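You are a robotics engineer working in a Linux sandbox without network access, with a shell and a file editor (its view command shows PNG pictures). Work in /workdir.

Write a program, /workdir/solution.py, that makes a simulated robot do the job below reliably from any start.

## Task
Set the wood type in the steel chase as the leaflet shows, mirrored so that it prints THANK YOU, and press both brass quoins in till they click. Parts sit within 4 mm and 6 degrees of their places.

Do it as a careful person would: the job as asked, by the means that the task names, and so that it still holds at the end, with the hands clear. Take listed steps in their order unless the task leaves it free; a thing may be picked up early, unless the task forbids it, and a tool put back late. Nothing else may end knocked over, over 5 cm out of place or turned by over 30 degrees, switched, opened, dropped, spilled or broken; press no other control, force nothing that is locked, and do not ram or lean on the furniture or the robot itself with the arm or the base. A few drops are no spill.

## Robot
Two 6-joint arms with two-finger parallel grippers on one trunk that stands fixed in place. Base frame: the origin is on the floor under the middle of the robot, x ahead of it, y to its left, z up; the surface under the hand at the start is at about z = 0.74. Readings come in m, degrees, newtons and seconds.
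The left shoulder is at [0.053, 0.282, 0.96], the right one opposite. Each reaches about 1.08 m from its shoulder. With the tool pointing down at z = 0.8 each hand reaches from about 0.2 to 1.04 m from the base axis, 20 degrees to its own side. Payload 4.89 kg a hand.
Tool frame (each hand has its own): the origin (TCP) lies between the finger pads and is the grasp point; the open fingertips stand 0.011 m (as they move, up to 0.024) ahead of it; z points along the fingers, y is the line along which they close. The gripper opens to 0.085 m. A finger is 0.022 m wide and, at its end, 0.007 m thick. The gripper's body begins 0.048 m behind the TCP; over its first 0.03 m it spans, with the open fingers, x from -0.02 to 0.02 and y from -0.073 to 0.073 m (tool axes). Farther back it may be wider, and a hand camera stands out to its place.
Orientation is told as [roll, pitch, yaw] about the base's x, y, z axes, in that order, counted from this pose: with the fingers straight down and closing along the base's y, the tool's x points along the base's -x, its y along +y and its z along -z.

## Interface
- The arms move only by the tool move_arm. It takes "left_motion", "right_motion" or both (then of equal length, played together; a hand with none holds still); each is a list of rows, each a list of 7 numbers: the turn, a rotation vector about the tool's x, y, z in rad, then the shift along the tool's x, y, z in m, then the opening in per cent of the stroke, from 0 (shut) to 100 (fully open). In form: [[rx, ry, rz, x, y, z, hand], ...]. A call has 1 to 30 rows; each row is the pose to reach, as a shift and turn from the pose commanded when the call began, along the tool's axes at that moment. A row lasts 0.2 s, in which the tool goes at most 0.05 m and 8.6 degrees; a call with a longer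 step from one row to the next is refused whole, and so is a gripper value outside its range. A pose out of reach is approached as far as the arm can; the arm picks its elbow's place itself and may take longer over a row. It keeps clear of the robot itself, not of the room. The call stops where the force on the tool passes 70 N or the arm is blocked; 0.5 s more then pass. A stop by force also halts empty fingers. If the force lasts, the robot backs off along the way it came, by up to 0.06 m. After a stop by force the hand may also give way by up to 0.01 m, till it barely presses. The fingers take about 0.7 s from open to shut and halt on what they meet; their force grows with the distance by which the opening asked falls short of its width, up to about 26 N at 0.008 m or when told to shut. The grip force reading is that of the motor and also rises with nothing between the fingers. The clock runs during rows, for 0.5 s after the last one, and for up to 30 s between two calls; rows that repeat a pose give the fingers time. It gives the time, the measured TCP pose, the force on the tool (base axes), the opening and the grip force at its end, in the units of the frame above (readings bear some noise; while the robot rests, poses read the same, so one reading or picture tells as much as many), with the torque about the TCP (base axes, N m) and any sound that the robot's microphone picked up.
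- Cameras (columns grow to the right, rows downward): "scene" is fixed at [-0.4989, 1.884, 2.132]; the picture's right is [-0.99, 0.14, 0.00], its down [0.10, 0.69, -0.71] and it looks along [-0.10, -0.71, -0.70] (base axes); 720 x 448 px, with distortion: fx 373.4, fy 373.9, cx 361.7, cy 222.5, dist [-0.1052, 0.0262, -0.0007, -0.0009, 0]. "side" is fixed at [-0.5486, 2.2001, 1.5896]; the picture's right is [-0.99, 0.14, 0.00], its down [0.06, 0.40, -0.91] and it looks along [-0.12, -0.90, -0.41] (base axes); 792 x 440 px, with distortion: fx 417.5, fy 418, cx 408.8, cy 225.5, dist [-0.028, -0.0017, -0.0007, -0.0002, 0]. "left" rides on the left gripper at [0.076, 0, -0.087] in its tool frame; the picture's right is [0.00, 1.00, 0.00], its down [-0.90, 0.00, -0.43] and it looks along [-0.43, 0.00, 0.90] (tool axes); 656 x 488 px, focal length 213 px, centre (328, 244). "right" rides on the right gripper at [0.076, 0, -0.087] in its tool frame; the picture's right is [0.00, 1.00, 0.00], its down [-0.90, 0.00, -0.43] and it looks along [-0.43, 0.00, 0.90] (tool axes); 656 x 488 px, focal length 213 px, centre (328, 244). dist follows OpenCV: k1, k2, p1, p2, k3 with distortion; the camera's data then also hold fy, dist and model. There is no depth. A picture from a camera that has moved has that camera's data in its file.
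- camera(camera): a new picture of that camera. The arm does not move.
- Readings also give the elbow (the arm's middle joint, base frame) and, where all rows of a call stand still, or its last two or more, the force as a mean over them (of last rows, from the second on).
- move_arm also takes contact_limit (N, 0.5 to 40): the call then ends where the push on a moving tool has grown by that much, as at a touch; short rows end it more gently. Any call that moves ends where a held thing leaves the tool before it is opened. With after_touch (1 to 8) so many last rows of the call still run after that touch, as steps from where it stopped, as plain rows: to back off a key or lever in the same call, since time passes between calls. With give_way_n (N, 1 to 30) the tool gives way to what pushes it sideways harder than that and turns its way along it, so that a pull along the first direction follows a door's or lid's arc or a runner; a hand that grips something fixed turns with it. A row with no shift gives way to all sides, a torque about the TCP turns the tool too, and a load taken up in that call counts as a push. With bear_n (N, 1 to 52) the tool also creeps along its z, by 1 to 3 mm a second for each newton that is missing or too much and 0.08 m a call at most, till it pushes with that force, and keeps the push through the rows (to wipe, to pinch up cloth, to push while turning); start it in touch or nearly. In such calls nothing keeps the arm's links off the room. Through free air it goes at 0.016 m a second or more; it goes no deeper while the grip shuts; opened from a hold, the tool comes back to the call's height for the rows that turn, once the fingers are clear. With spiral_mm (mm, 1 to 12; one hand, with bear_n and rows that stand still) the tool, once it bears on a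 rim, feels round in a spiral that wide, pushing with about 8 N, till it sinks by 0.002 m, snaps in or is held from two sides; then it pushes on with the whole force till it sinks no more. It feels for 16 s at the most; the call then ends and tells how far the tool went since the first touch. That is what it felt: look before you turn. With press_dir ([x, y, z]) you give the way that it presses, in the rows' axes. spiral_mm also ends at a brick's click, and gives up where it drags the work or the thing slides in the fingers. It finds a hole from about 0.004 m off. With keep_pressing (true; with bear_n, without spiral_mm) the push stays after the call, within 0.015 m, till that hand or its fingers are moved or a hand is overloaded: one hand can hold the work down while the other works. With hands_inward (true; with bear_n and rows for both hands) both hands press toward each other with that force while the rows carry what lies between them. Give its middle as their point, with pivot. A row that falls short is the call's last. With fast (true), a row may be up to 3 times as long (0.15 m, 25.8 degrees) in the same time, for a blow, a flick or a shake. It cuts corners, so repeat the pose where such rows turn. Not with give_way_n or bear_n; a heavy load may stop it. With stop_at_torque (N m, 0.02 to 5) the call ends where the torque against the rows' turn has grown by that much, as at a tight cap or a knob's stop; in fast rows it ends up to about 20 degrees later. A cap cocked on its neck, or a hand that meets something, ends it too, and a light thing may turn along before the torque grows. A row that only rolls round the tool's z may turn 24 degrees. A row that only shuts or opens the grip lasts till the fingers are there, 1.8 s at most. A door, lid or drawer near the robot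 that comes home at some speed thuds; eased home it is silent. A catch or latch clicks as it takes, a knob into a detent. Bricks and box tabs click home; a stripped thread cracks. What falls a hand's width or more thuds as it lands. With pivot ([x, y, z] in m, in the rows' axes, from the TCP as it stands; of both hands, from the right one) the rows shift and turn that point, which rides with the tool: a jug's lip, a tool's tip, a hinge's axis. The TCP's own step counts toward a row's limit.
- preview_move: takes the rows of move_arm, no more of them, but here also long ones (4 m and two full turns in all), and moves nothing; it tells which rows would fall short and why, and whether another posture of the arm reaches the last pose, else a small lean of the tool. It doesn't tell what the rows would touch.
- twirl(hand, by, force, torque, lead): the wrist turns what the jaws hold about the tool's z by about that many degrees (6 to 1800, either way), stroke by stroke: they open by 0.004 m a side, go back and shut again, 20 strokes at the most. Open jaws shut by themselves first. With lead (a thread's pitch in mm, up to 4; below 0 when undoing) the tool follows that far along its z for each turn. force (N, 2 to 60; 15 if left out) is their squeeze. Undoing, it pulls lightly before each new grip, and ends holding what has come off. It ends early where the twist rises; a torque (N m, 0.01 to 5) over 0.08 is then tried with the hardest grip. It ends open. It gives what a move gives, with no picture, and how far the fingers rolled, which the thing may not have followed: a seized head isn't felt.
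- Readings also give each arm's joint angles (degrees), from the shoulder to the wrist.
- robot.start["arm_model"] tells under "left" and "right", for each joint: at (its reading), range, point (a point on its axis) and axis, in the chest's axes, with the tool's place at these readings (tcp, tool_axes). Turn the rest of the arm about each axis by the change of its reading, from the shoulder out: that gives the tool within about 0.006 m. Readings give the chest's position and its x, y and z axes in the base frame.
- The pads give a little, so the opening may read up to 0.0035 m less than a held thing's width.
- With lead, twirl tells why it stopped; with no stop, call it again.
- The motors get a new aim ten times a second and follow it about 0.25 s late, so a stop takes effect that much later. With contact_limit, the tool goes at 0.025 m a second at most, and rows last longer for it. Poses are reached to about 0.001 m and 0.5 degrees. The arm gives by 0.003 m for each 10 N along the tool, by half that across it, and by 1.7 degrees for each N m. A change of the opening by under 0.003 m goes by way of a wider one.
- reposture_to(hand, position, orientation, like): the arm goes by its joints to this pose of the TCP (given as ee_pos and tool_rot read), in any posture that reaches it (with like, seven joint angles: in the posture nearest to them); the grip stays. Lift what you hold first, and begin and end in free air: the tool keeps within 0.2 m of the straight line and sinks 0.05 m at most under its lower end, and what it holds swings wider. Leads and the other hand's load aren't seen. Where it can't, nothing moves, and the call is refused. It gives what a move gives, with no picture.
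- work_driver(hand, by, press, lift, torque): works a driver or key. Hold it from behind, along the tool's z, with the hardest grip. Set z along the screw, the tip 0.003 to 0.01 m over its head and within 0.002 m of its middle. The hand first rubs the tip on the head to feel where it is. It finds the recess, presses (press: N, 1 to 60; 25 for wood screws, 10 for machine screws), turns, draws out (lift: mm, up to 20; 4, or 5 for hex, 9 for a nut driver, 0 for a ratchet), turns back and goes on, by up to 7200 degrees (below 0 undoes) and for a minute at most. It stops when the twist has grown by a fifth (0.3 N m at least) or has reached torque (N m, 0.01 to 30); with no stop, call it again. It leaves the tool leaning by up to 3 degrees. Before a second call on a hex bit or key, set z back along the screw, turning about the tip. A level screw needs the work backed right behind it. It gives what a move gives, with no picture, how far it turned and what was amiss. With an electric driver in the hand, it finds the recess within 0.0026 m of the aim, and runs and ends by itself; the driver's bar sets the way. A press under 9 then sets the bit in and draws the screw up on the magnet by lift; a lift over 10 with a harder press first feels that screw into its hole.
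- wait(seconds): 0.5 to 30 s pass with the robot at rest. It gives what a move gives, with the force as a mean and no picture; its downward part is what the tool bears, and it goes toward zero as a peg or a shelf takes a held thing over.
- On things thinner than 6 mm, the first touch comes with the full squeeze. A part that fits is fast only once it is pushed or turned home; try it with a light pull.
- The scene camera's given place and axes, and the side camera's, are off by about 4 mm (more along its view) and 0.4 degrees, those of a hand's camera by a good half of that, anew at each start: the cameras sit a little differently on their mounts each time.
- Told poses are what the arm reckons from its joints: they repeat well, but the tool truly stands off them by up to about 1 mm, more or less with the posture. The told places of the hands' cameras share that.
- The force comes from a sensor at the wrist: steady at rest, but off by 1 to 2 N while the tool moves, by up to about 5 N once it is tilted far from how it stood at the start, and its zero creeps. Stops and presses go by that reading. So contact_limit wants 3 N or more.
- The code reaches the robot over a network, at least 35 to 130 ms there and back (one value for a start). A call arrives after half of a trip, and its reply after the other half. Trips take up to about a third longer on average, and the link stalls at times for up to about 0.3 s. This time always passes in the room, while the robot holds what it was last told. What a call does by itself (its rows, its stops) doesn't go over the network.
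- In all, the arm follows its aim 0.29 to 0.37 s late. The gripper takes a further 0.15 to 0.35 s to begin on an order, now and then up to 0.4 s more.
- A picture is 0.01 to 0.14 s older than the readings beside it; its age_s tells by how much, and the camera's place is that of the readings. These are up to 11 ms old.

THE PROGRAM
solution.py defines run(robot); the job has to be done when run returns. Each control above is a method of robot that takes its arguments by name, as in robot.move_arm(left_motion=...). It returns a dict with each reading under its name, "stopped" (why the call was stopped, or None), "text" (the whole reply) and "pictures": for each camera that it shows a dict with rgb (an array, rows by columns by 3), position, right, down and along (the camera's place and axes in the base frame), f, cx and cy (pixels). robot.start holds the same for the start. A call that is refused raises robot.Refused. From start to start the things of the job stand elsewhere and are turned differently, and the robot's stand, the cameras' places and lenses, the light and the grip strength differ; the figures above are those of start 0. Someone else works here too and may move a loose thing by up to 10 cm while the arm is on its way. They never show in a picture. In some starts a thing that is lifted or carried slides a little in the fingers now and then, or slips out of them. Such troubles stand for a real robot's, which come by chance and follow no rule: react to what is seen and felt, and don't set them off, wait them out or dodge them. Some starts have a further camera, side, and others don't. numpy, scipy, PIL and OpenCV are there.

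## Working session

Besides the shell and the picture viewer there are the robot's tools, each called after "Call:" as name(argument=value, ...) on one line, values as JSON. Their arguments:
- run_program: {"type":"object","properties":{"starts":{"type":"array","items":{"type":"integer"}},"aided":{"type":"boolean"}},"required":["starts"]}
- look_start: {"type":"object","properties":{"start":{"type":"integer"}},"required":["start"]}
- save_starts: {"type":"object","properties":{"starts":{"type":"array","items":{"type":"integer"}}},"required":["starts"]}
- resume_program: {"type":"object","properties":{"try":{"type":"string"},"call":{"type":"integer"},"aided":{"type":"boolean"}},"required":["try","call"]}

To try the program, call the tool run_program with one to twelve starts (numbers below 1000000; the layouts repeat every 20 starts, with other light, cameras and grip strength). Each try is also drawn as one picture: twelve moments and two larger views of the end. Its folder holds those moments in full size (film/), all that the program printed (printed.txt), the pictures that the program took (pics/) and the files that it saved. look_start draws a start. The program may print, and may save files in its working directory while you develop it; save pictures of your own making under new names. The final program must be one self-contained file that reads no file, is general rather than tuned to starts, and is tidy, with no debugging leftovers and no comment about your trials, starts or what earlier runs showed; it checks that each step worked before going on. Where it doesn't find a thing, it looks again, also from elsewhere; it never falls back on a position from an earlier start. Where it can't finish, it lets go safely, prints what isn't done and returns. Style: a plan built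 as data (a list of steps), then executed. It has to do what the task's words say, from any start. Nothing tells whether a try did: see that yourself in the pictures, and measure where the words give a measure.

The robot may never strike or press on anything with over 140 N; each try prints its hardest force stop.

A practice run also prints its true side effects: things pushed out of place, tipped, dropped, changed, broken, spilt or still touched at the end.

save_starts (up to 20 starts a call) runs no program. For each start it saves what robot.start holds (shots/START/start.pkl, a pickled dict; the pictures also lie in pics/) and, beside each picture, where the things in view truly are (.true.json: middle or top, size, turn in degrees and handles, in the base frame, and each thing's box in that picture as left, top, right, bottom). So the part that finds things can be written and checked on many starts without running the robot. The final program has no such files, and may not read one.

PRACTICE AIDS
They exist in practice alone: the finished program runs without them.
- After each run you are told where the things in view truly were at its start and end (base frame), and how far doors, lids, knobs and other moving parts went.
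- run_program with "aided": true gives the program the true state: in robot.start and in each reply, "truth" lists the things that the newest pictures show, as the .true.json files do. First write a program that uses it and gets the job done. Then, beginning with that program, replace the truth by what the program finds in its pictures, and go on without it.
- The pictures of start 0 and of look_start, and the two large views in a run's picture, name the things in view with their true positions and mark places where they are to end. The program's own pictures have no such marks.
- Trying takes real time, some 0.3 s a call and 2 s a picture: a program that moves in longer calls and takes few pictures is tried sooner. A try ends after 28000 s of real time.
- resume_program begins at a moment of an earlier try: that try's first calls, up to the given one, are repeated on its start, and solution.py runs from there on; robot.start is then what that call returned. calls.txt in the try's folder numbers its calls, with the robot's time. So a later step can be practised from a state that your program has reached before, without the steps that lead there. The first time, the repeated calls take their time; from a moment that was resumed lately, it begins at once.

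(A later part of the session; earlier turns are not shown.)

View /workdir/dev/tmp.png

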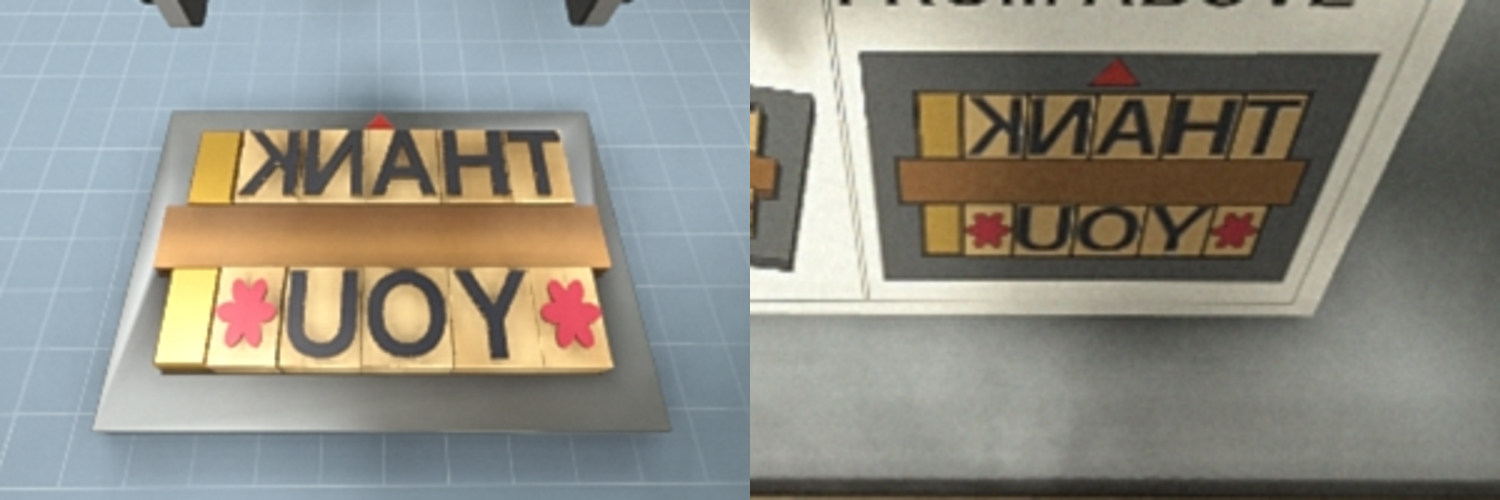

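```bash
cd /workdir; wc -l src/*.py; cat src/10_geometry.py src/11_debug.py src/20_shapes.py src/30_arm.py
```

```text
  143 src/10_geometry.py
   31 src/11_debug.py
  183 src/20_shapes.py
  214 src/30_arm.py
  300 src/40_view.py
  186 src/50_find.py
   82 src/60_grips.py
  259 src/70_bench.py
  303 src/80_job.py
   46 src/90_plan.py
 1747 total
"""Sets THANK YOU in wood type, mirrored, in the steel chase and locks it with both quoins.

All seeing is done with the hand cameras. They are calibrated on the chase, and every
part is then found by fitting its 3-D model to the pictures. PLAN, at the end of the
file, lists the leaflet's steps; run() works through it.

Poses are 4 x 4 matrices in the base frame; lengths are in metres unless marked MM.
"""
import itertools
import re
from collections import Counter, namedtuple
from contextlib import suppress
from functools import cached_property, lru_cache

import cv2
import numpy as np
from scipy.optimize import least_squares
from scipy.spatial.transform import Rotation

MM = 1e-3
DEG = np.pi / 180
X, Y, Z = np.eye(3)


class Setback(Exception):
    """Something did not go as planned; the step is worth another try."""


class OutOfReach(Setback):
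    """The arm cannot take a pose; another pose may serve."""


# ---------------------------------------------------------------- geometry

def norm(v, order=2):
    return float(np.linalg.norm(v, order))


def unit(v):
    return v / np.maximum(np.linalg.norm(v, axis=-1, keepdims=True), 1e-12)


def turn(vector):
    """Rotation matrix of a rotation vector."""
    return cv2.Rodrigues(np.asarray(vector, float))[0]


def turn_vector(matrix):
    return Rotation.from_matrix(matrix[:3, :3]).as_rotvec()


def turn_onto(a, b):
    """Rotation vector of the shortest turn that takes direction a onto direction b."""
    axis = np.cross(a, b)
    return unit(axis) * np.arctan2(norm(axis), a @ b)


def pose(place=(0, 0, 0), axes=np.eye(3)):
    matrix = np.eye(4)
    matrix[:3, :3], matrix[:3, 3] = axes, place
    return matrix


def inverse(matrix):
    return pose(-matrix[:3, :3].T @ matrix[:3, 3], matrix[:3, :3].T)


def apply(matrix, points):
    return np.asarray(points) @ matrix[:3, :3].T + matrix[:3, 3]


def shifted(matrix, shift):
    return pose(matrix[:3, 3] + shift, matrix[:3, :3])


def heading(matrix):
    return np.arctan2(matrix[1, 0], matrix[0, 0])


def angle_between(a, b):
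    return norm(turn_vector(a[:3, :3] @ b[:3, :3].T))


CORNERS = np.array(list(itertools.product((-1, 1), repeat=3)), float)
CUBE_TURNS = list(Rotation.create_group("O").as_matrix().round())
HALF_TURNS = [np.eye(3), np.diag([-1.0, -1.0, 1.0])]


def box(xs, ys, zs):
    """A box as (pose, half size) from its limits in mm."""
    low, high = np.sort(np.array([xs, ys, zs], float) * MM).T
    return pose((low + high) / 2), (high - low) / 2


def placed(matrix, boxes):
    return [(matrix @ frame, half) for frame, half in boxes]


class Solids:
    """A set of boxes, for tests of clearance and of sight."""

    def __init__(self, boxes):
        self.centres = np.array([frame[:3, 3] for frame, _ in boxes]).reshape(-1, 3)
        self.axes = np.array([frame[:3, :3] for frame, _ in boxes]).reshape(-1, 3, 3)
        self.halves = np.array([half for _, half in boxes]).reshape(-1, 1, 3)

    def local(self, points):
        return (points[None] - self.centres[:, None]) @ self.axes

    def distance(self, points):
        """Signed distance of each point from the nearest box."""
        beyond = np.abs(self.local(points)) - self.halves
        outside = np.linalg.norm(np.maximum(beyond, 0), axis=2)
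        return (outside + np.minimum(beyond.max(2), 0)).min(0, initial=1.0)

    def hide(self, points, eye):
        """Whether a box stands between the eye and each point."""
        start = self.local(points + 2 * MM * unit(eye - points))
        ray = self.local(eye[None]) - start
        ray[np.abs(ray) < 1e-9] = 1e-9
        a, b = (-self.halves - start) / ray, (self.halves - start) / ray
        enter, leave = np.minimum(a, b).max(2), np.maximum(a, b).min(2)
        return ((enter < leave) & (leave > 0) & (enter < 1)).any(0)


def boxes_near(boxes, point, radius):
    return [(frame, half) for frame, half in boxes
            if norm(np.maximum(np.abs((point - frame[:3, 3]) @ frame[:3, :3]) - half, 0)) < radius]


def level_grid(centre, size, cell, z):
    """Points of a level raster round a centre: rows along x, columns along y."""
    xs, ys = (c + np.arange(-s / 2, s / 2 + cell / 2, cell) for c, s in zip(centre, size))
    return np.stack(np.broadcast_arrays(xs[:, None], ys[None], z), axis=-1)


def sample(image, pixels):
    pixels = pixels.astype(np.float32)
    return cv2.remap(image, pixels[..., 0], pixels[..., 1], cv2.INTER_LINEAR, borderMode=cv2.BORDER_REPLICATE)


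def disc(diameter):
    return cv2.getStructuringElement(cv2.MORPH_ELLIPSE, (int(diameter) | 1,) * 2)


import builtins
np.set_printoptions(suppress=True, precision=3, linewidth=200)
NOW = [0, 0]


def print(*a, **k):
    with open('dbg.txt', 'a') as f:
        builtins.print(*(('[%d %.0f]' % tuple(NOW),) if a and k.get('end') is None else ()), *a, **k, file=f)
    if a and not str(a[0]).startswith('DBG'):
        builtins.print(*[str(x)[:150] for x in a], **k)


def describe(t):
    axis = np.abs(t.frame[2, :3]).argmax()
    return (f'{t.shape.name:6.6s} {(t.place * 1000).round(1)} yaw {np.degrees(np.arctan2(t.frame[1, 1 if axis == 0 else 0], t.frame[0, 1 if axis == 0 else 0])):6.1f} '
            f'up {t.frame[2, :3].round(2)} s {t.score:.2f} {t.sure}')


class Counted:
    def __init__(self, robot):
        self.robot, self.start, self.Refused = robot, robot.start, robot.Refused

    def __getattr__(self, name):
        def call(**k):
            NOW[0] += 1
            reply = getattr(self.robot, name)(**k)
            NOW[1] = reply.get('t', NOW[1])
            return reply
        return call


# ---------------------------------------------------------------- the things of the job

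BODY_EDGE, FACE_EDGE, GLYPH_EDGE = range(3)
Edges = namedtuple("Edges", "points tangents normals spans kinds")


def edge_points(a, b, spacing, normals, spans, kind):
    """Points along an edge, with the normals of its two faces and the way across each."""
    count = max(1, round(norm(b - a) / spacing) - 1)
    return [(a + (b - a) * k / (count + 1), unit(b - a), normals, spans, kind) for k in range(1, count + 1)]


def rim_points(loop, z, depth, spacing, kind=BODY_EDGE):
    """The upper edge of a wall round a loop (mm) that has the material on its left."""
    corners = np.c_[loop, np.full(len(loop), z)] * MM
    rows = []
    for a, b in zip(corners, np.roll(corners, -1, axis=0)):
        out = np.cross(unit(b - a), Z)
        rows += edge_points(a, b, spacing, (Z, out), (-8 * MM * out, -depth * MM * Z), kind)
    return rows


def rectangle(half_x, half_y):
    return np.array([(half_x, -half_y), (half_x, half_y), (-half_x, half_y), (-half_x, -half_y)])


def stack_points(rings, spacing, top_kind):
    """The edges of a convex solid made of level rectangles (z, half x, half y in mm), foot first."""
    levels = [np.c_[rectangle(hx, hy), np.full(4, z)] * MM for z, hx, hy in rings]
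    faces = [levels[-1], levels[0][::-1]]
    faces += [np.array([low[i - 1], low[i], high[i], high[i - 1]])
              for low, high in zip(levels, levels[1:]) for i in range(4)]
    sides = {}
    for face in faces:
        normal = unit(np.cross(face[1] - face[0], face[2] - face[1]))
        for i in range(4):
            a, b = face[i - 1], face[i]
            across = (face[i - 2] + face[i - 3] - a - b) / 2
            sides.setdefault(tuple(sorted((tuple(a), tuple(b)))), []).append((normal, across))
    rows = []
    for (a, b), ((n0, s0), (n1, s1)) in sides.items():
        if n0 @ n1 < 0.99 and norm(np.subtract(a, b)) > 3 * MM:
            kind = top_kind if n0[2] > 0.99 else BODY_EDGE
            rows += edge_points(np.array(a), np.array(b), spacing, (n0, n1), (s0, s1), kind)
    return rows


class Shape:
    """A thing's model: x runs along the line of type, y to the letters' heads, z up."""

    def __init__(self, name, rows, boxes, size=None, glyph=(), either_way=False):
        self.name, self.boxes, self.glyph, self.either_way = name, boxes, glyph, either_way
        self.edges = Edges(*(np.array(column) for column in zip(*rows)))
        self.half = None if size is None else np.array(size) * MM / 2

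    @cached_property
    def ink(self):
        """The glyph as a raster of 0.25 mm cells round the block's middle: rows along y, columns along x."""
        raster = np.zeros((201, 201), np.uint8)
        cv2.fillPoly(raster, [np.round(4 * loop + 100).astype(np.int32) for loop in self.glyph], 1)
        return cv2.GaussianBlur(raster.astype(np.float32), (0, 0), 2)

    def inked(self, points):
        return sample(self.ink, points[..., :2] / MM * 4 + 100)

    @cached_property
    def face(self):
        """A 1 mm grid of points on the shank's top."""
        return level_grid((0, 0), 2 * self.half[:2] - 1.5 * MM, MM, self.half[2])


def plain_shape(name, size, spacing=3 * MM, rings=None):
    hx, hy, hz = np.array(size) / 2
    rows = stack_points(rings or [(-hz, hx, hy), (hz, hx, hy)], spacing, BODY_EDGE)
    return Shape(name, rows, [box((-hx, hx), (-hy, hy), (-hz, hz))], size, either_way=True)


TYPE_BODY, TYPE_SHANK, RELIEF = 30.0, 20.0, 3.0


def type_shape(name, width, outlines, either_way=False):
    """A block of type; outlines give its raised glyph, as seen from above, in 0.1 mm."""
    hx, hy, hz = width / 2, TYPE_BODY / 2, TYPE_SHANK / 2
    glyph = [np.array(loop.split(), float).reshape(-1, 2) / 10 for loop in outlines.split(";")]
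    rows = stack_points([(-hz, hx, hy), (hz, hx, hy)], 3 * MM, FACE_EDGE)
    for loop in glyph:
        rows += rim_points(loop, hz + RELIEF, RELIEF, 3 * MM, GLYPH_EDGE)
    boxes = [box((-hx, hx), (-hy, hy), (-hz, hz + RELIEF))]
    return Shape(name, rows, boxes, (width, TYPE_BODY, TYPE_SHANK), glyph, either_way)


TYPE = {shape.name: shape for shape in (
    type_shape("T", 22.1, "-93 128 -93 87 -24 87 -24 -128 24 -128 24 87 93 87 93 128"),
    type_shape("H", 25.3, "-107 128 -107 -128 -55 -128 -55 -21 55 -21 55 -128 107 -128 107 128 55 128 55 27"
                          " -55 27 -55 128"),
    type_shape("A", 26.1, "26 128 -26 128 -113 -128 -64 -128 -42 -68 42 -68 64 -128 113 -128; 0 70 27 -22 -27 -22"),
    type_shape("N", 24.0, "-101 128 -101 -128 -46 -128 56 46 56 -128 101 -128 101 128 46 128 -56 -46 -56 128", True),
    type_shape("K", 22.7, "97 128 55 128 55 18 -42 128 -88 128 -5 15 -96 -128 -47 -128 27 -13 55 -35 55 -128"
                          " 97 -128"),
    type_shape("Y", 26.7, "114 128 63 128 0 28 -63 128 -114 128 -25 -22 -25 -128 25 -128 25 -22"),
    type_shape("O", 27.6, "122 0 114 54 91 96 52 123 0 131 -52 123 -91 96 -114 54 -122 0 -114 -54 -91 -96 -52 -123"
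                          " 0 -131 52 -123 91 -96 114 -54; 71 0 62 -50 35 -81 0 -89 -35 -81 -62 -50 -71 0 -62 50"
                          " -35 81 0 89 35 81 62 50", True),
    type_shape("U", 24.8, "-108 128 -108 -45 -95 -88 -60 -121 0 -132 60 -121 95 -88 108 -45 108 128 56 128 56 -45"
                          " 38 -78 0 -88 -38 -78 -56 -45 -56 128"),
    type_shape("flower", 20.7, "92 0 80 22 50 35 57 78 46 101 24 98 0 70 -24 98 -46 101 -57 78 -50 35 -80 22 -92 0"
                               " -80 -22 -50 -35 -57 -78 -46 -101 -24 -98 0 -70 24 -98 46 -101 57 -78 50 -35 80 -22", True),
    type_shape("E", 21.4, "88 128 -84 128 -84 85 41 85 41 22 -72 22 -72 -21 41 -21 41 -85 -88 -85 -88 -128 88 -128"),
    type_shape("L", 19.4, "80 128 34 128 34 -83 -80 -83 -80 -128 80 -128"))}
BLANK = plain_shape("unread block", (24, 24, 24))
BAR = plain_shape("bar", (154, 22, 18), 5 * MM)
QUOIN = plain_shape("quoin", (16, 30, 21), rings=[(-10.5, 5.2, 14), (-4.2, 7.9, 14.9), (10.3, 7.9, 14.9)])

CHASE_HEIGHT, POCKET_DEPTH, BOARD_HEIGHT = 15 * MM, 10 * MM, 9 * MM
POCKET_X, POCKET_Y, NOTCH_X, NOTCH_Y = 69.4, 42.1, 77.5, 11.5
CHASE_MARK = 48.6 * MM * Y
TABLE_Z = 0.74
BOARD_Z = TABLE_Z + BOARD_HEIGHT
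CHASE_Z = BOARD_Z + CHASE_HEIGHT
FLOOR_Z = CHASE_Z - POCKET_DEPTH


def chase_shape():
    """The chase, with its origin in the middle of its top. Its bevelled edges show a little lower."""
    quarter = np.array([(POCKET_X, POCKET_Y), (POCKET_X, NOTCH_Y), (NOTCH_X, NOTCH_Y)])
    half = np.vstack([quarter, quarter[::-1] * (1, -1)])
    rows = rim_points(rectangle(86.6, 57.5), -1, 14, 6 * MM) + rim_points(np.vstack([half, -half]), -1.2, 9, 5 * MM)
    boxes = [box((-87, 87), (-58, 58), (-15, -10))]
    for s in (-1, 1):
        boxes += [box((-87, 87), (s * POCKET_Y, s * 58), (-10, 0)), box((s * NOTCH_X, s * 87), (-58, 58), (-10, 0))]
        boxes += [box((s * POCKET_X, s * 87), (t * NOTCH_Y, t * 58), (-10, 0)) for t in (-1, 1)]
    return Shape("chase", rows, boxes)


def board_shape():
    """The work board, with its origin in the middle of its top and its rail toward y."""
    rows = rim_points(rectangle(300, 150), 0, 9, 12 * MM)
    rows = [row for row in rows if row[0][1] < 138 * MM]
    return Shape("board", rows, [box((-300, 300), (-150, 150), (-9, 0)), box((-300, 300), (142, 150), (0, 22))])


CHASE, BOARD = chase_shape(), board_shape()
LEAFLET = placed(pose((0, 180 * MM, -BOARD_HEIGHT), turn(54 * DEG * X)), [box((-260, 260), (0, 340), (-60, 0))])[0]
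TABLE = box((-900, 900), (-500, 500), (-60, -9))
SIDE_WALL = box((640, 900), (-900, 900), (0, 1500))


class Thing:
    """A shape at a pose. An unread block has a size of its own."""

    def __init__(self, shape, frame, stretch=(1, 1, 1), score=0.0, sure=False):
        self.shape, self.frame, self.stretch = shape, frame, np.array(stretch, float)
        self.score, self.sure = score, sure

    @property
    def place(self):
        return self.frame[:3, 3]

    @property
    def half(self):
        return self.shape.half * self.stretch

    @property
    def boxes(self):
        return [(self.frame @ frame, half * self.stretch) for frame, half in self.shape.boxes]

    @property
    def corners(self):
        frame, half = self.boxes[0]
        return apply(frame, CORNERS * half)

    def at(self, frame):
        return Thing(self.shape, frame, self.stretch, self.score, self.sure)

    def turned(self, axes):
        """The thing turned about its middle, in its own axes."""
        return self.at(self.frame @ pose(axes=axes))


def boxes_of(things):
    return [part for thing in things for part in thing.boxes]


# ---------------------------------------------------------------- arms

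TOOL_DOWN = np.diag([-1.0, 1.0, -1.0])
CAMERA_IN_TOOL = pose([0.076, 0, -0.087], np.column_stack(
    [Y, unit(np.array([-0.902, 0, -0.431])), unit(np.array([-0.431, 0, 0.902]))]))
FULL_OPENING = 85 * MM
FINGER_HALF_WIDTH = 11 * MM
ROW_SHIFT, ROW_TURN = 40 * MM, 7.5 * DEG
AIM_SHIFT, AIM_TURN = MM, 0.5 * DEG


def tool_axes(yaw=0.0, pitch=0.0):
    """Fingers down, pitched about their closing line, then turned about the vertical."""
    return turn(yaw * Z) @ turn(pitch * Y) @ TOOL_DOWN


def aimed_at(point, distance, yaw=0.0, pitch=0.0, row=145):
    """The tool pose at which the camera shows the point in this row of its middle column."""
    axes = tool_axes(yaw, pitch)
    ray = axes @ CAMERA_IN_TOOL[:3, :3] @ unit(np.array([0, (row - 244) / 213, 1]))
    return pose(point - distance * ray - axes @ CAMERA_IN_TOOL[:3, 3], axes)


def fingertip(opening):
    """How far the fingertips stand ahead of the TCP; they swing on a 57.5 mm link."""
    return np.sqrt(57.5 ** 2 - (opening / MM / 2 - 5.7) ** 2) * MM - 33 * MM


def finger_boxes(opening, inner=None):
    """Both fingers in the tool frame; with inner, the room that they sweep in shutting to it."""
    inner = opening if inner is None else inner
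    near, far, tip = inner / 2 / MM, opening / 2 / MM, fingertip(inner) / MM
    return [part for s in (-1, 1) for part in (
        box((-11, 11), (s * near, s * (far + 7.5)), (tip - 20, tip)),
        box((-9, 9), (s * near, s * (far + 13)), (tip - 20, tip - 6)),
        box((-14, 14), (s * near, s * (far + 16)), (tip - 40, tip - 19)),
        box((-20, 20), (s * max(near - 8, 0), s * (far + 31)), (-62, tip - 39)))]


PALM = box((-20, 20), (-73, 73), (-78, -48))
HAND_BACK = [box((-38, 38), (-38, 38), (-200, -78)), box((56, 100), (-20, 20), (-112, -70)),
             box((-62, -38), (-25, 25), (-120, -72))]


def skin(boxes, spacing):
    """Points all over the surfaces of boxes."""
    clouds = []
    for frame, half in boxes:
        ticks = [np.linspace(-1, 1, int(2 * h / spacing) + 2) for h in half]
        grid = np.stack(np.meshgrid(*ticks), axis=-1).reshape(-1, 3)
        clouds.append(apply(frame, grid[np.abs(grid).max(1) == 1] * half))
    return np.vstack(clouds)


@lru_cache(maxsize=None)
def hand_skin(opening_mm, inner_mm):
    """Points on the hand, in the tool frame, while it shuts from one opening to the other."""
    fingers = finger_boxes(opening_mm * MM, inner_mm * MM)
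    return np.vstack([skin(fingers[::4] + fingers[1::4], 4.5 * MM), skin(fingers[2::4], 8 * MM),
                      skin(fingers[3::4] + [PALM], 15 * MM), skin(HAND_BACK, 25 * MM)])


def backed_off(tool, distance):
    return tool @ pose(-distance * Z)


class Arm:
    """One arm: its readings, its kinematic model, its moves and its camera.

    mount, grey and lift are what calibration adds: the camera's offset from its told place,
    its colour cast, and the correction of the told height.
    """

    def __init__(self, robot, side):
        self.robot, self.side = robot, side
        self.sign = 1 if side == "left" else -1
        model = robot.start["arm_model"][side]
        chest = pose(robot.start["chest position"], np.array(robot.start["chest axes"]).T)
        self.real = [i for i, axis in enumerate(model["axis"]) if norm(axis) > 0.5]
        self.rest = np.radians(model["at"])[self.real]
        self.limits = np.radians(model["range"])[self.real]
        self.joint_points = apply(chest, np.array(model["point"])[self.real])
        self.joint_axes = unit(np.array(model["axis"])[self.real] @ chest[:3, :3].T)
        self.rest_tool = chest @ pose(model["tcp"], np.array(model["tool_axes"]).T)
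        self.mount = np.eye(4)
        self.grey = np.zeros(2)
        self.lift = 0.0
        self.asked_opening = FULL_OPENING
        self.clicks = 0
        self.read(robot.start)

    def read(self, reply):
        angles = Rotation.from_euler("xyz", reply[self.side + "_tool_rot"], degrees=True)
        self.tool = pose(reply[self.side + "_ee_pos"] + self.lift * Z, angles.as_matrix() @ TOOL_DOWN)
        self.joints = np.radians(reply[self.side + "_joint angles"])[self.real]
        self.force = np.array(reply[self.side + "_contact_force"])
        self.opening = reply[self.side + "_gripper_width"]
        self.stopped = reply["stopped"]
        self.text = " | ".join(l for l in reply["text"].split("\n") if not l.startswith(("left", "right", "chest")))
        self.clicks += bool(re.search("heard:.*(snap|click)", reply["text"]))
        if 'heard' in self.text or (self.stopped and 'as was asked' not in self.stopped):
            print('DBG EVENT', self.side, self.tool[:3, 3], self.opening, self.text)

    # -- kinematics

    def forward(self, joints):
        """Tool pose, joint points and joint axes at these joint angles."""
        chain, points, axes = np.eye(4), [], []
        for point, axis, angle in zip(self.joint_points, self.joint_axes, joints - self.rest):
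            points.append(apply(chain, point))
            axes.append(chain[:3, :3] @ axis)
            rotation = turn(axis * angle)
            chain = chain @ pose(point - rotation @ point, rotation)
        return chain @ self.rest_tool, np.array(points), np.array(axes)

    @staticmethod
    def lean_and_yaw(tool):
        lean = turn_onto(-Z, tool[:3, 2])
        return lean, heading(turn(-lean) @ tool[:3, :3] @ TOOL_DOWN)

    def solve(self, target):
        """Joint angles for a tool pose in the arm's usual posture, or None."""
        joints = self.rest.copy()
        yaw = self.lean_and_yaw(target)[1] - self.lean_and_yaw(self.rest_tool)[1]
        joints[-1] += yaw * self.joint_axes[-1][2]
        for _ in range(30):
            tool, points, axes = self.forward(joints)
            error = np.r_[target[:3, 3] - tool[:3, 3], turn_vector(target @ inverse(tool))]
            if norm(error) < 1e-3:
                joints[-1] = (joints[-1] + np.pi) % (2 * np.pi) - np.pi
                inside = (joints > self.limits[:, 0] + 7 * DEG) & (joints < self.limits[:, 1] - 7 * DEG)
                bent = joints[2] > 20 * DEG and np.sin(joints[4]) > 0.35
                return joints if inside.all() and bent else None
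            jacobian = np.hstack([np.cross(axes, tool[:3, 3] - points), axes]).T
            step = np.linalg.solve(jacobian.T @ jacobian + 1e-4 * np.eye(6), jacobian.T @ error)
            joints += step * min(1, 0.5 / norm(step))
        return None

    def unwound_yaw(self, tool, joints):
        """The tool's yaw, counted on past half a turn as the wrist is wound."""
        yaw = self.lean_and_yaw(tool)[1]
        rough = joints[0] * self.joint_axes[0][2] + joints[-1] * self.joint_axes[-1][2]
        return yaw + 2 * np.pi * np.round((rough - yaw) / (2 * np.pi))

    # -- moves

    def motion(self, poses):
        """Tool poses as the rows of a call."""
        rows, last = [], np.zeros(3)
        for step in (inverse(self.tool) @ tool for tool in poses):
            short = turn_vector(step)
            last = min((short, short - 2 * np.pi * unit(short)), key=lambda vector: norm(vector - last))
            rows.append([*last, *step[:3, 3], 100 * self.asked_opening / FULL_OPENING])
        return {self.side + "_motion": np.array(rows).tolist()}

    def can_follow(self, way):
        sparse = way[::-(len(way) // 29 + 1)][::-1]
        text = self.robot.preview_move(**self.motion(sparse))["text"]
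        if 'fall short' in text:
            print('DBG preview', way[-1].round(3).tolist(), text)
        return "fall short" not in text

    def play(self, poses, opening=None, **options):
        """Moves through tool poses, one to a row. False if it was stopped."""
        if opening is not None:
            self.asked_opening = min(opening, FULL_OPENING)
        self.read(self.robot.move_arm(**self.motion(poses), **options))
        if self.stopped and "left the tool" in self.stopped:
            raise Setback("the part slipped out of the fingers")
        return not self.stopped

    def line(self, target, step=ROW_SHIFT, opening=None, **options):
        """A straight move with a small turn at most, in the motors' whole steps. False if it was stopped."""
        shift = np.round((target[:3, 3] - self.tool[:3, 3]) / AIM_SHIFT) * AIM_SHIFT
        rotation = np.round(turn_vector(target @ inverse(self.tool)) / AIM_TURN) * AIM_TURN
        count = int(min(28, max(norm(shift) / step, norm(rotation) / ROW_TURN)) + 1)
        poses = [pose(self.tool[:3, 3] + k * shift, turn(k * rotation) @ self.tool[:3, :3])
                 for k in np.arange(1, count + 1) / count]
        return self.play(poses, opening, **options)

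    def settle(self, target):
        """Goes to a nearby pose as exactly as the arm can."""
        for _ in range(3):
            error = target[:3, 3] - self.tool[:3, 3], turn_vector(target @ inverse(self.tool))
            if np.abs(error[0]).max() < 0.6 * AIM_SHIFT and np.abs(error[1]).max() < 0.7 * AIM_TURN:
                break
            self.line(target)

    def way_to(self, target, joints, height):
        """The poses of three legs: up to a height, across within the wrist's stops, and down to the target."""
        ends = [np.r_[tool[:3, 3], self.lean_and_yaw(tool)[0], self.unwound_yaw(tool, angles)]
                for tool, angles in ((self.tool, self.joints), (target, joints))]
        stations = np.array(ends)[[0, 0, 1, 1]]
        stations[1:3, 2] = np.maximum(stations[1:3, 2], height)
        legs = []
        for start, end in zip(stations, stations[1:]):
            change = end - start
            count = np.ceil(max(norm(change[:3]) / ROW_SHIFT, (norm(change[3:6]) + abs(change[6])) / ROW_TURN))
            steps = [start + change * k / count for k in np.arange(count) + 1]
            legs.append([pose(step[:3], turn(step[3:6]) @ tool_axes(step[6])) for step in steps])
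        return legs

    def follow(self, way, opening=None):
        """Plays a way of any length. False if it was stopped."""
        return all(self.play(way[k:k + 20], opening) for k in range(0, len(way), 20))

    def set_opening(self, opening):
        self.play([self.tool] * 3, opening)

    def look(self):
        reply = self.robot.camera(camera=self.side)
        return View(reply["pictures"][self.side], self)
```

```bash
cd /workdir; cat src/60_grips.py src/70_bench.py
```

```text
# ---------------------------------------------------------------- grips and slots

Grip = namedtuple("Grip", "thing tool width opening")
Slot = namedtuple("Slot", "shape row x")

SETTING_DEPTH = 6.5 * MM
FINGER_GAPS = (6 * MM, 3 * MM)
ROW_Y, TYPE_GAP = 26.6 * MM, 0.25 * MM
FAR, NEAR = 1, -1


def grip_on(thing, closing, approach, tips, gap):
    """A grip, given in the thing's axes: the closing line, the way of the fingers and the place of their tips."""
    width = 2 * np.abs(closing) @ thing.boxes[0][1]
    tool = pose(tips - fingertip(width) * approach, np.column_stack([np.cross(closing, approach), closing, approach]))
    return Grip(thing, tool, width, width + 2 * gap)


def grip_skin(grip):
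    return hand_skin(round(grip.opening / MM), round(grip.width / MM))


def lean_of(tool):
    return np.arccos(np.clip(-tool[2, 2], -1, 1))


def setting_grips(thing):
    """Grips with which a part can go straight into the chase.

    Type is held near its top, since the fingers must stop above the bar, and a little toward
    the open end of its row, so that they miss its neighbour.
    """
    if thing.shape is BLANK:
        return []
    if thing.shape is BAR:
        twins = [thing, thing.turned(turn(np.pi * X))]
        tips = [(x * MM, 0, z * MM) for x in (0, 20, -20, 40, -40) for z in (-4, 1)]
    else:
        twins = [thing.turned(axes) for axes in HALF_TURNS[:2 if thing.shape.either_way else 1]]
        tips = [(min(0, thing.half[0] - FINGER_HALF_WIDTH - 2.5 * MM), 0, thing.half[2] - SETTING_DEPTH)]
    grips = [grip_on(twin, closing, -Z, np.array(tip), gap)
             for tip in tips for gap in FINGER_GAPS for closing in (Y, -Y) for twin in twins]
    return [grip for grip in grips if lean_of(grip.thing.frame @ grip.tool) < 42 * DEG]


def moving_grips(thing):
    """Grips for moving a part or tipping it over, the surest first."""
    grips, middle = [], thing.shape.boxes[0][0][:3, 3]
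    for aside, reach, gap, slant in itertools.product((0, 7, -7), (3, -3), FINGER_GAPS, (0, 35, -35)):
        for axes in CUBE_TURNS:
            across, closing, approach = (axes @ turn(slant * DEG * Y)).T
            if np.abs(closing) @ thing.half < 20 * MM:
                tips = middle + (aside * across + reach * approach) * MM
                grips.append(grip_on(thing, closing, approach, tips, gap))
    return [grip for grip in grips if lean_of(thing.frame @ grip.tool) < 62 * DEG]


def row_of_slots(row, names):
    """Slots from the right-hand wall on, as the robot sees it, which mirrors the line for printing."""
    slots, edge = [], POCKET_X * MM
    for shape in (TYPE[name] for name in names):
        slots.append(Slot(shape, row, edge - TYPE_GAP - shape.half[0]))
        edge -= TYPE_GAP + 2 * shape.half[0]
    return slots


def quoin_slot(row):
    return Slot(QUOIN, row, -POCKET_X * MM + QUOIN.half[0] + 0.7 * MM)


def seat_of(slot):
    """Where a slot's part ends, in the chase's frame."""
    return pose((slot.x, slot.row * ROW_Y, slot.shape.half[2] - POCKET_DEPTH))


def is_seated(part, slot):
    """Whether a part, given in the chase's frame, stands in its slot. A quoin may stand proud till it is pressed."""
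    offset = np.abs(part.place - seat_of(slot)[:3, 3])
    limits = np.array([5 if slot.shape.glyph else 3, 2, 6 if slot.shape is QUOIN else 1.8]) * MM
    return (offset < limits).all() and norm(turn_vector(part.frame)) < (9 if slot.shape is QUOIN else 5) * DEG


# ---------------------------------------------------------------- the bench: what is known, looking and moving

HEADROOM = CHASE_Z + 21 * MM
HOVER = 45 * MM


class Bench:
    """What the robot knows of the bench, and how it looks round and moves there."""

    def __init__(self, robot):
        self.arms = [Arm(robot, "left"), Arm(robot, "right")]
        self.chase = self.board = None
        self.loose = []
        self.form = {}
        self.out = set(self.arms)
        self.shunned = []
        self.surveys = 0

    # -- the room

    @property
    def middle(self):
        return np.array([0.55, 0, CHASE_Z]) if self.chase is None else self.chase.place

    def parts(self, without=None):
        """The boxes of all loose and set parts."""
        set_parts = [part.at(self.chase.frame @ part.frame) for part in self.form.values() if part is not without]
        return boxes_of([thing for thing in self.loose if thing is not without] + set_parts)

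    def screens(self, without=None):
        """The boxes that may hide a part."""
        return self.parts(without) + self.chase.boxes + self.board.boxes

    def known(self, without=None):
        """The boxes that account for wood and brass in a picture."""
        return self.parts(without) + decor(self.board, self.chase)

    def obstacles(self, without=None):
        if self.board is None:
            return []
        return self.screens(without) + placed(self.board.frame, [TABLE, LEAFLET, SIDE_WALL])

    def arms_for(self, place):
        """The arms that may work at a place, the nearer one first."""
        side = place[1] - self.middle[1]
        return sorted((arm for arm in self.arms if arm.sign * side > -0.12), key=lambda arm: -arm.sign * side)

    def fits(self, arm, tool, points, obstacles, margin):
        """Whether the arm reaches a pose with the hand's points and its own joints clear of the obstacles."""
        if any(other is arm and norm(bad[:3, 3] - tool[:3, 3]) < radius and angle_between(bad, tool) < 15 * DEG
               for other, bad, radius in self.shunned):
            return False
        near = Solids(boxes_near(obstacles, tool[:3, 3], 0.22))
        if near.distance(apply(tool, points)).min() < margin:
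            return False
        joints = arm.solve(tool)
        return joints is not None and Solids(obstacles).distance(arm.forward(joints)[1][2:]).min() > 80 * MM

    # -- moving

    def travel(self, arm, target, opening=None, held=None, onward=()):
        """Takes a hand to a pose by the lowest clear way, with the other arm parked."""
        for other in self.out - {arm}:
            self.park(other)
        self.out.add(arm)
        self.cross(arm, target, opening, held, onward)

    def park(self, arm):
        self.cross(arm, pose((0.45, self.middle[1] + 0.38 * arm.sign, 1.05), tool_axes()), FULL_OPENING)
        self.out.discard(arm)

    def cross(self, arm, target, opening=None, held=None, onward=()):
        """onward are poses that the hand must be able to take next."""
        joints = arm.solve(target)
        if joints is not None:
            way = self.lowest_way(arm, target, joints, opening, held)
            if arm.can_follow(way + list(onward)):
                if not arm.follow(way, opening):
                    raise Setback(f"the {arm.side} hand was stopped on its way: {arm.stopped}")
                if norm(arm.tool[:3, 3] - target[:3, 3]) < 5 * MM and angle_between(arm.tool, target) < 3 * DEG:
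                    return
        self.shunned.append((arm, target, 50 * MM))
        raise OutOfReach(f"the {arm.side} hand cannot reach {target[:3, 3].round(3)}")

    def lowest_way(self, arm, target, joints, opening, held):
        widths = sorted((round(arm.opening / MM), round((opening or arm.opening) / MM)))
        points = np.vstack([hand_skin(*widths[::-1])] + ([skin(held.boxes, 10 * MM)] if held else []))
        tall = Solids([(frame, half) for frame, half in self.obstacles()
                       if apply(frame, CORNERS * half)[:, 2].max() > CHASE_Z + 14 * MM])
        for height in (0, 0.825, 0.85, 0.88, 0.92, 0.98):
            up, across, down = arm.way_to(target, joints, height)
            clouds = (apply(tool, points) for tool in ([arm.tool] + up)[-1:] + across)
            if all(cloud[:, 2].min() > HEADROOM - MM and tall.distance(cloud).min() > 6 * MM for cloud in clouds):
                break
        return up + across + down or [target]

    # -- looking

    def view(self, arm, point, distance, yaw=0.0, pitch=0.0, row=145):
        """A picture of a point, from farther off if need be; None if the hand cannot get there."""
        for extra in (0, 0.03, 0.06):
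            tool = aimed_at(point, distance + extra, yaw, pitch, row)
            if self.fits(arm, tool, hand_skin(85, 85), self.obstacles(), 12 * MM):
                with suppress(OutOfReach):
                    self.travel(arm, tool, FULL_OPENING)
                    return arm.look()
        return None

    def views(self, arm, aims):
        return [view for view in (self.view(arm, *aim) for aim in aims) if view]

    def close_ups(self, place, yaw=0.0):
        """Pictures of a place from above and aslant from four sides."""
        yaws = sorted((yaw + k * np.pi / 2 + np.pi) % (2 * np.pi) - np.pi for k in range(4))
        aims = [(place, 0.16, np.clip(yaw, -150 * DEG, 150 * DEG), -20 * DEG, 235) for yaw in yaws]
        aims.insert(2, (place, 0.15, yaws[1]))
        return self.views(self.arms_for(place)[0], aims)

    def get_bearings(self):
        """Finds the chase, calibrates both hands on it and finds the board."""
        self.chase = self.board = None
        self.find_the_chase()
        views = []
        for arm in self.arms:
            aims = [(self.middle + (x, arm.sign * y, 0), distance, -arm.sign * yaw * DEG, pitch * DEG)
                    for x, y, distance, yaw, pitch in CALIBRATION_AIMS]
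            own = self.views(arm, aims)
            self.chase = calibrate(arm, own, self.chase, 20 * MM)
            self.feel_the_floor(arm)
            self.chase = calibrate(arm, own, self.chase, 0.3 * MM)
            views += own
            self.board = find_board(views, self.chase)
        if self.board is None:
            raise Setback("the work board is not to be seen")

    def find_the_chase(self):
        """Looks for the chase from high up, from one place after another."""
        for x, y, yaw in SEARCH_AIMS:
            point = self.middle + (x, y, 0)
            view = self.view(self.arms_for(point)[0], point, 0.28, yaw * DEG)
            chase = view and find_chase(view, boxes_of(self.form.values()))
            if chase:
                self.chase = chase.at(pose((*chase.place[:2], CHASE_Z), turn(heading(chase.frame) * Z)))
                return
        raise Setback("the chase is not to be seen")

    def feel_the_floor(self, arm):
        """Touches the empty chase's floor with shut fingers, which tells the arm's true height."""
        over = pose((*self.middle[:2], FLOOR_Z + fingertip(0)), tool_axes())
        self.travel(arm, backed_off(over, HOVER), 0.0)
        arm.line(backed_off(over, 8 * MM), contact_limit=6)
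        arm.play([arm.tool] * 12, bear_n=4)
        error = over[2, 3] - arm.tool[2, 3]
        print('DBG floor', arm.side, error, arm.text)
        if abs(error) < 4 * MM:
            arm.lift += error
            arm.tool = shifted(arm.tool, error * Z)
        arm.line(backed_off(over, HOVER))

    def survey(self):
        """Looks over the whole bench, each time from other places, and lists the loose parts anew."""
        turn_of, self.surveys = self.surveys % 3, self.surveys + 1
        xs, ys = SURVEY_AIMS[turn_of]
        views = []
        for arm in sorted(self.arms, key=lambda arm: arm not in self.out):
            aims = [(self.middle + (x, arm.sign * y, 0), 0.22, -arm.sign * 25 * DEG * turn_of)
                    for k, y in enumerate(ys) for x in xs[::1 if k % 2 else -1]]
            views += self.views(arm, aims)
        self.loose = []
        self.scan(views, self.middle - 0.05 * X, (0.54, 1.04))

    def scan(self, views, centre, size):
        """Forgets the loose things that the views show to be gone and lists those they show anew."""
        self.loose = [thing for thing in self.loose if not is_gone(thing, views, self.known(thing))]
        grid = level_grid(centre[:2], size, 2 * MM, FLOOR_Z + 2 * MM)
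        in_front = apply(inverse(self.board.frame), grid)[..., 1] < 140 * MM
        if BAR not in [thing.shape for thing in self.loose + list(self.form.values())]:
            self.loose += filter(None, [find_bar(views, self.screens(), self.known(), grid)])
        full = cv2.GaussianBlur(fullness(views, self.known(), grid) * in_front, (0, 0), 2.5)
        explained, added = self.parts(), []
        while len(added) < 25:
            near = Solids(boxes_near(explained, centre, norm(size))).distance(grid[full > 0]) < 7 * MM
            full[full > 0] *= ~near
            if full.max() < 0.5:
                break
            spot = grid.reshape(-1, 3)[full.argmax()]
            seen = best_views(views, spot, 6)
            thing = recognise(spot, seen, self.screens(), self.known()) if len(seen) > 1 else Thing(BLANK, pose(spot))
            thing.sure &= len(seen) > 2 and thing.shape is not QUOIN
            self.loose.append(thing)
            added.append(thing)
            explained = thing.boxes + [(pose(spot), np.full(3, 5 * MM))]
            print('DBG found', describe(thing))
        return added

    def examine(self, thing):
        """Looks closely at a doubtful thing from all sides, and lists it anew."""
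        level = np.abs(thing.frame[2, :3]).argmin()
        views = self.close_ups(thing.place, np.arctan2(thing.frame[1, level], thing.frame[0, level]))
        self.loose.remove(thing)
        for found in self.scan(views, thing.place, (0.2, 0.2)):
            if norm(found.place - thing.place) < 25 * MM:
                found.sure = True

    def see_chase(self, views, held=()):
        """Fits the chase anew, since it lies loose on the board."""
        chase = fit(self.chase, views, self.parts() + list(held), leeway((3, 3, 0.2), (0.01, 0.01, 2)), (4, 3, 2, 1.5))
        print('DBG chase', describe(chase))
        if chase.score < 0.4:
            raise Setback("the chase is not where it was")
        self.chase = chase

    def form_views(self, yaws=(-90, 0, 90)):
        arm = next(iter(self.out), self.arms[0])
        return self.views(arm, [(self.middle, 0.19, yaw * DEG, -8 * DEG, 190) for yaw in yaws])

    def stands(self, slot, views):
        """Whether a set part shows in its slot; if so, its place is brought up to date."""
        part = self.form[slot]
        views = best_views(views, apply(self.chase.frame, part.place), 6)
        if not views or (slot.shape is BAR and len(self.form) > 1):
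            return True
        others, reaches = self.screens(part), (4, 3, 2, 1.5)
        flat = self.chase.frame @ pose((*part.place[:2], seat_of(slot)[2, 3]), turn(heading(part.frame) * Z))
        rise = 3 if slot.shape is QUOIN else 0.2
        level = refit(part.at(flat), views, others, reaches, leeway((3, 3, rise), (0.2, 0.2, 2)))
        free = refit(level, views, others, reaches)
        fits = [found.at(inverse(self.chase.frame) @ found.frame) for found in (level, free)]
        print('DBG form', slot.shape.name, ((fits[0].place - seat_of(slot)[:3, 3]) / MM).round(1), round(level.score, 2), round(free.score, 2), end='; ')
        for found in fits[free.score > level.score + 0.15:]:
            if matches(found) and is_seated(found, slot):
                part.frame = found.frame
                return True
        return False

    def check_form(self, views):
        """Makes sure that all set parts stand in their slots; any that does not counts as loose again."""
        self.see_chase(views)
        doubtful = [slot for slot in self.form if not self.stands(slot, views)]
        print()
        if doubtful:
            views = views + self.form_views((-135, -45, 45, 135))
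            self.see_chase(views)
            strays = [slot for slot in doubtful if not self.stands(slot, views)]
            print('DBG doubtful', [s.shape.name for s in doubtful], [s.shape.name for s in strays])
            if strays:
                self.form = {slot: part for slot, part in self.form.items() if slot not in strays}
                self.scan(views, self.middle, (0.2, 0.26))
                raise Setback(f"the {strays[0].shape.name} does not stand in its slot")


SEARCH_AIMS = [(0, 0, 0), (0, 0, 40), (0, 0.15, 0), (0, -0.15, 0), (-0.12, 0, -40), (0, 0.3, 0), (0, -0.3, 0)]
CALIBRATION_AIMS = [(0.13, 0.1, 0.22, 0, 0), (0, 0.15, 0.22, 0, 0), (-0.15, 0.1, 0.22, 0, 0), (0, 0, 0.2, 0, -20),
                    (0, 0, 0.14, 0, 0), (0, 0, 0.2, 0, 25), (0, -0.1, 0.2, 0, 0), (0, 0, 0.2, 80, 20),
                    (0, 0, 0.2, -80, 20)]
SURVEY_AIMS = [((-0.15, -0.01, 0.13), (0.1, 0.3)), ((-0.23, -0.08, 0.08), (0.03, 0.2, 0.38)),
               ((-0.18, 0, 0.16), (0.05, 0.22, 0.4))]
```

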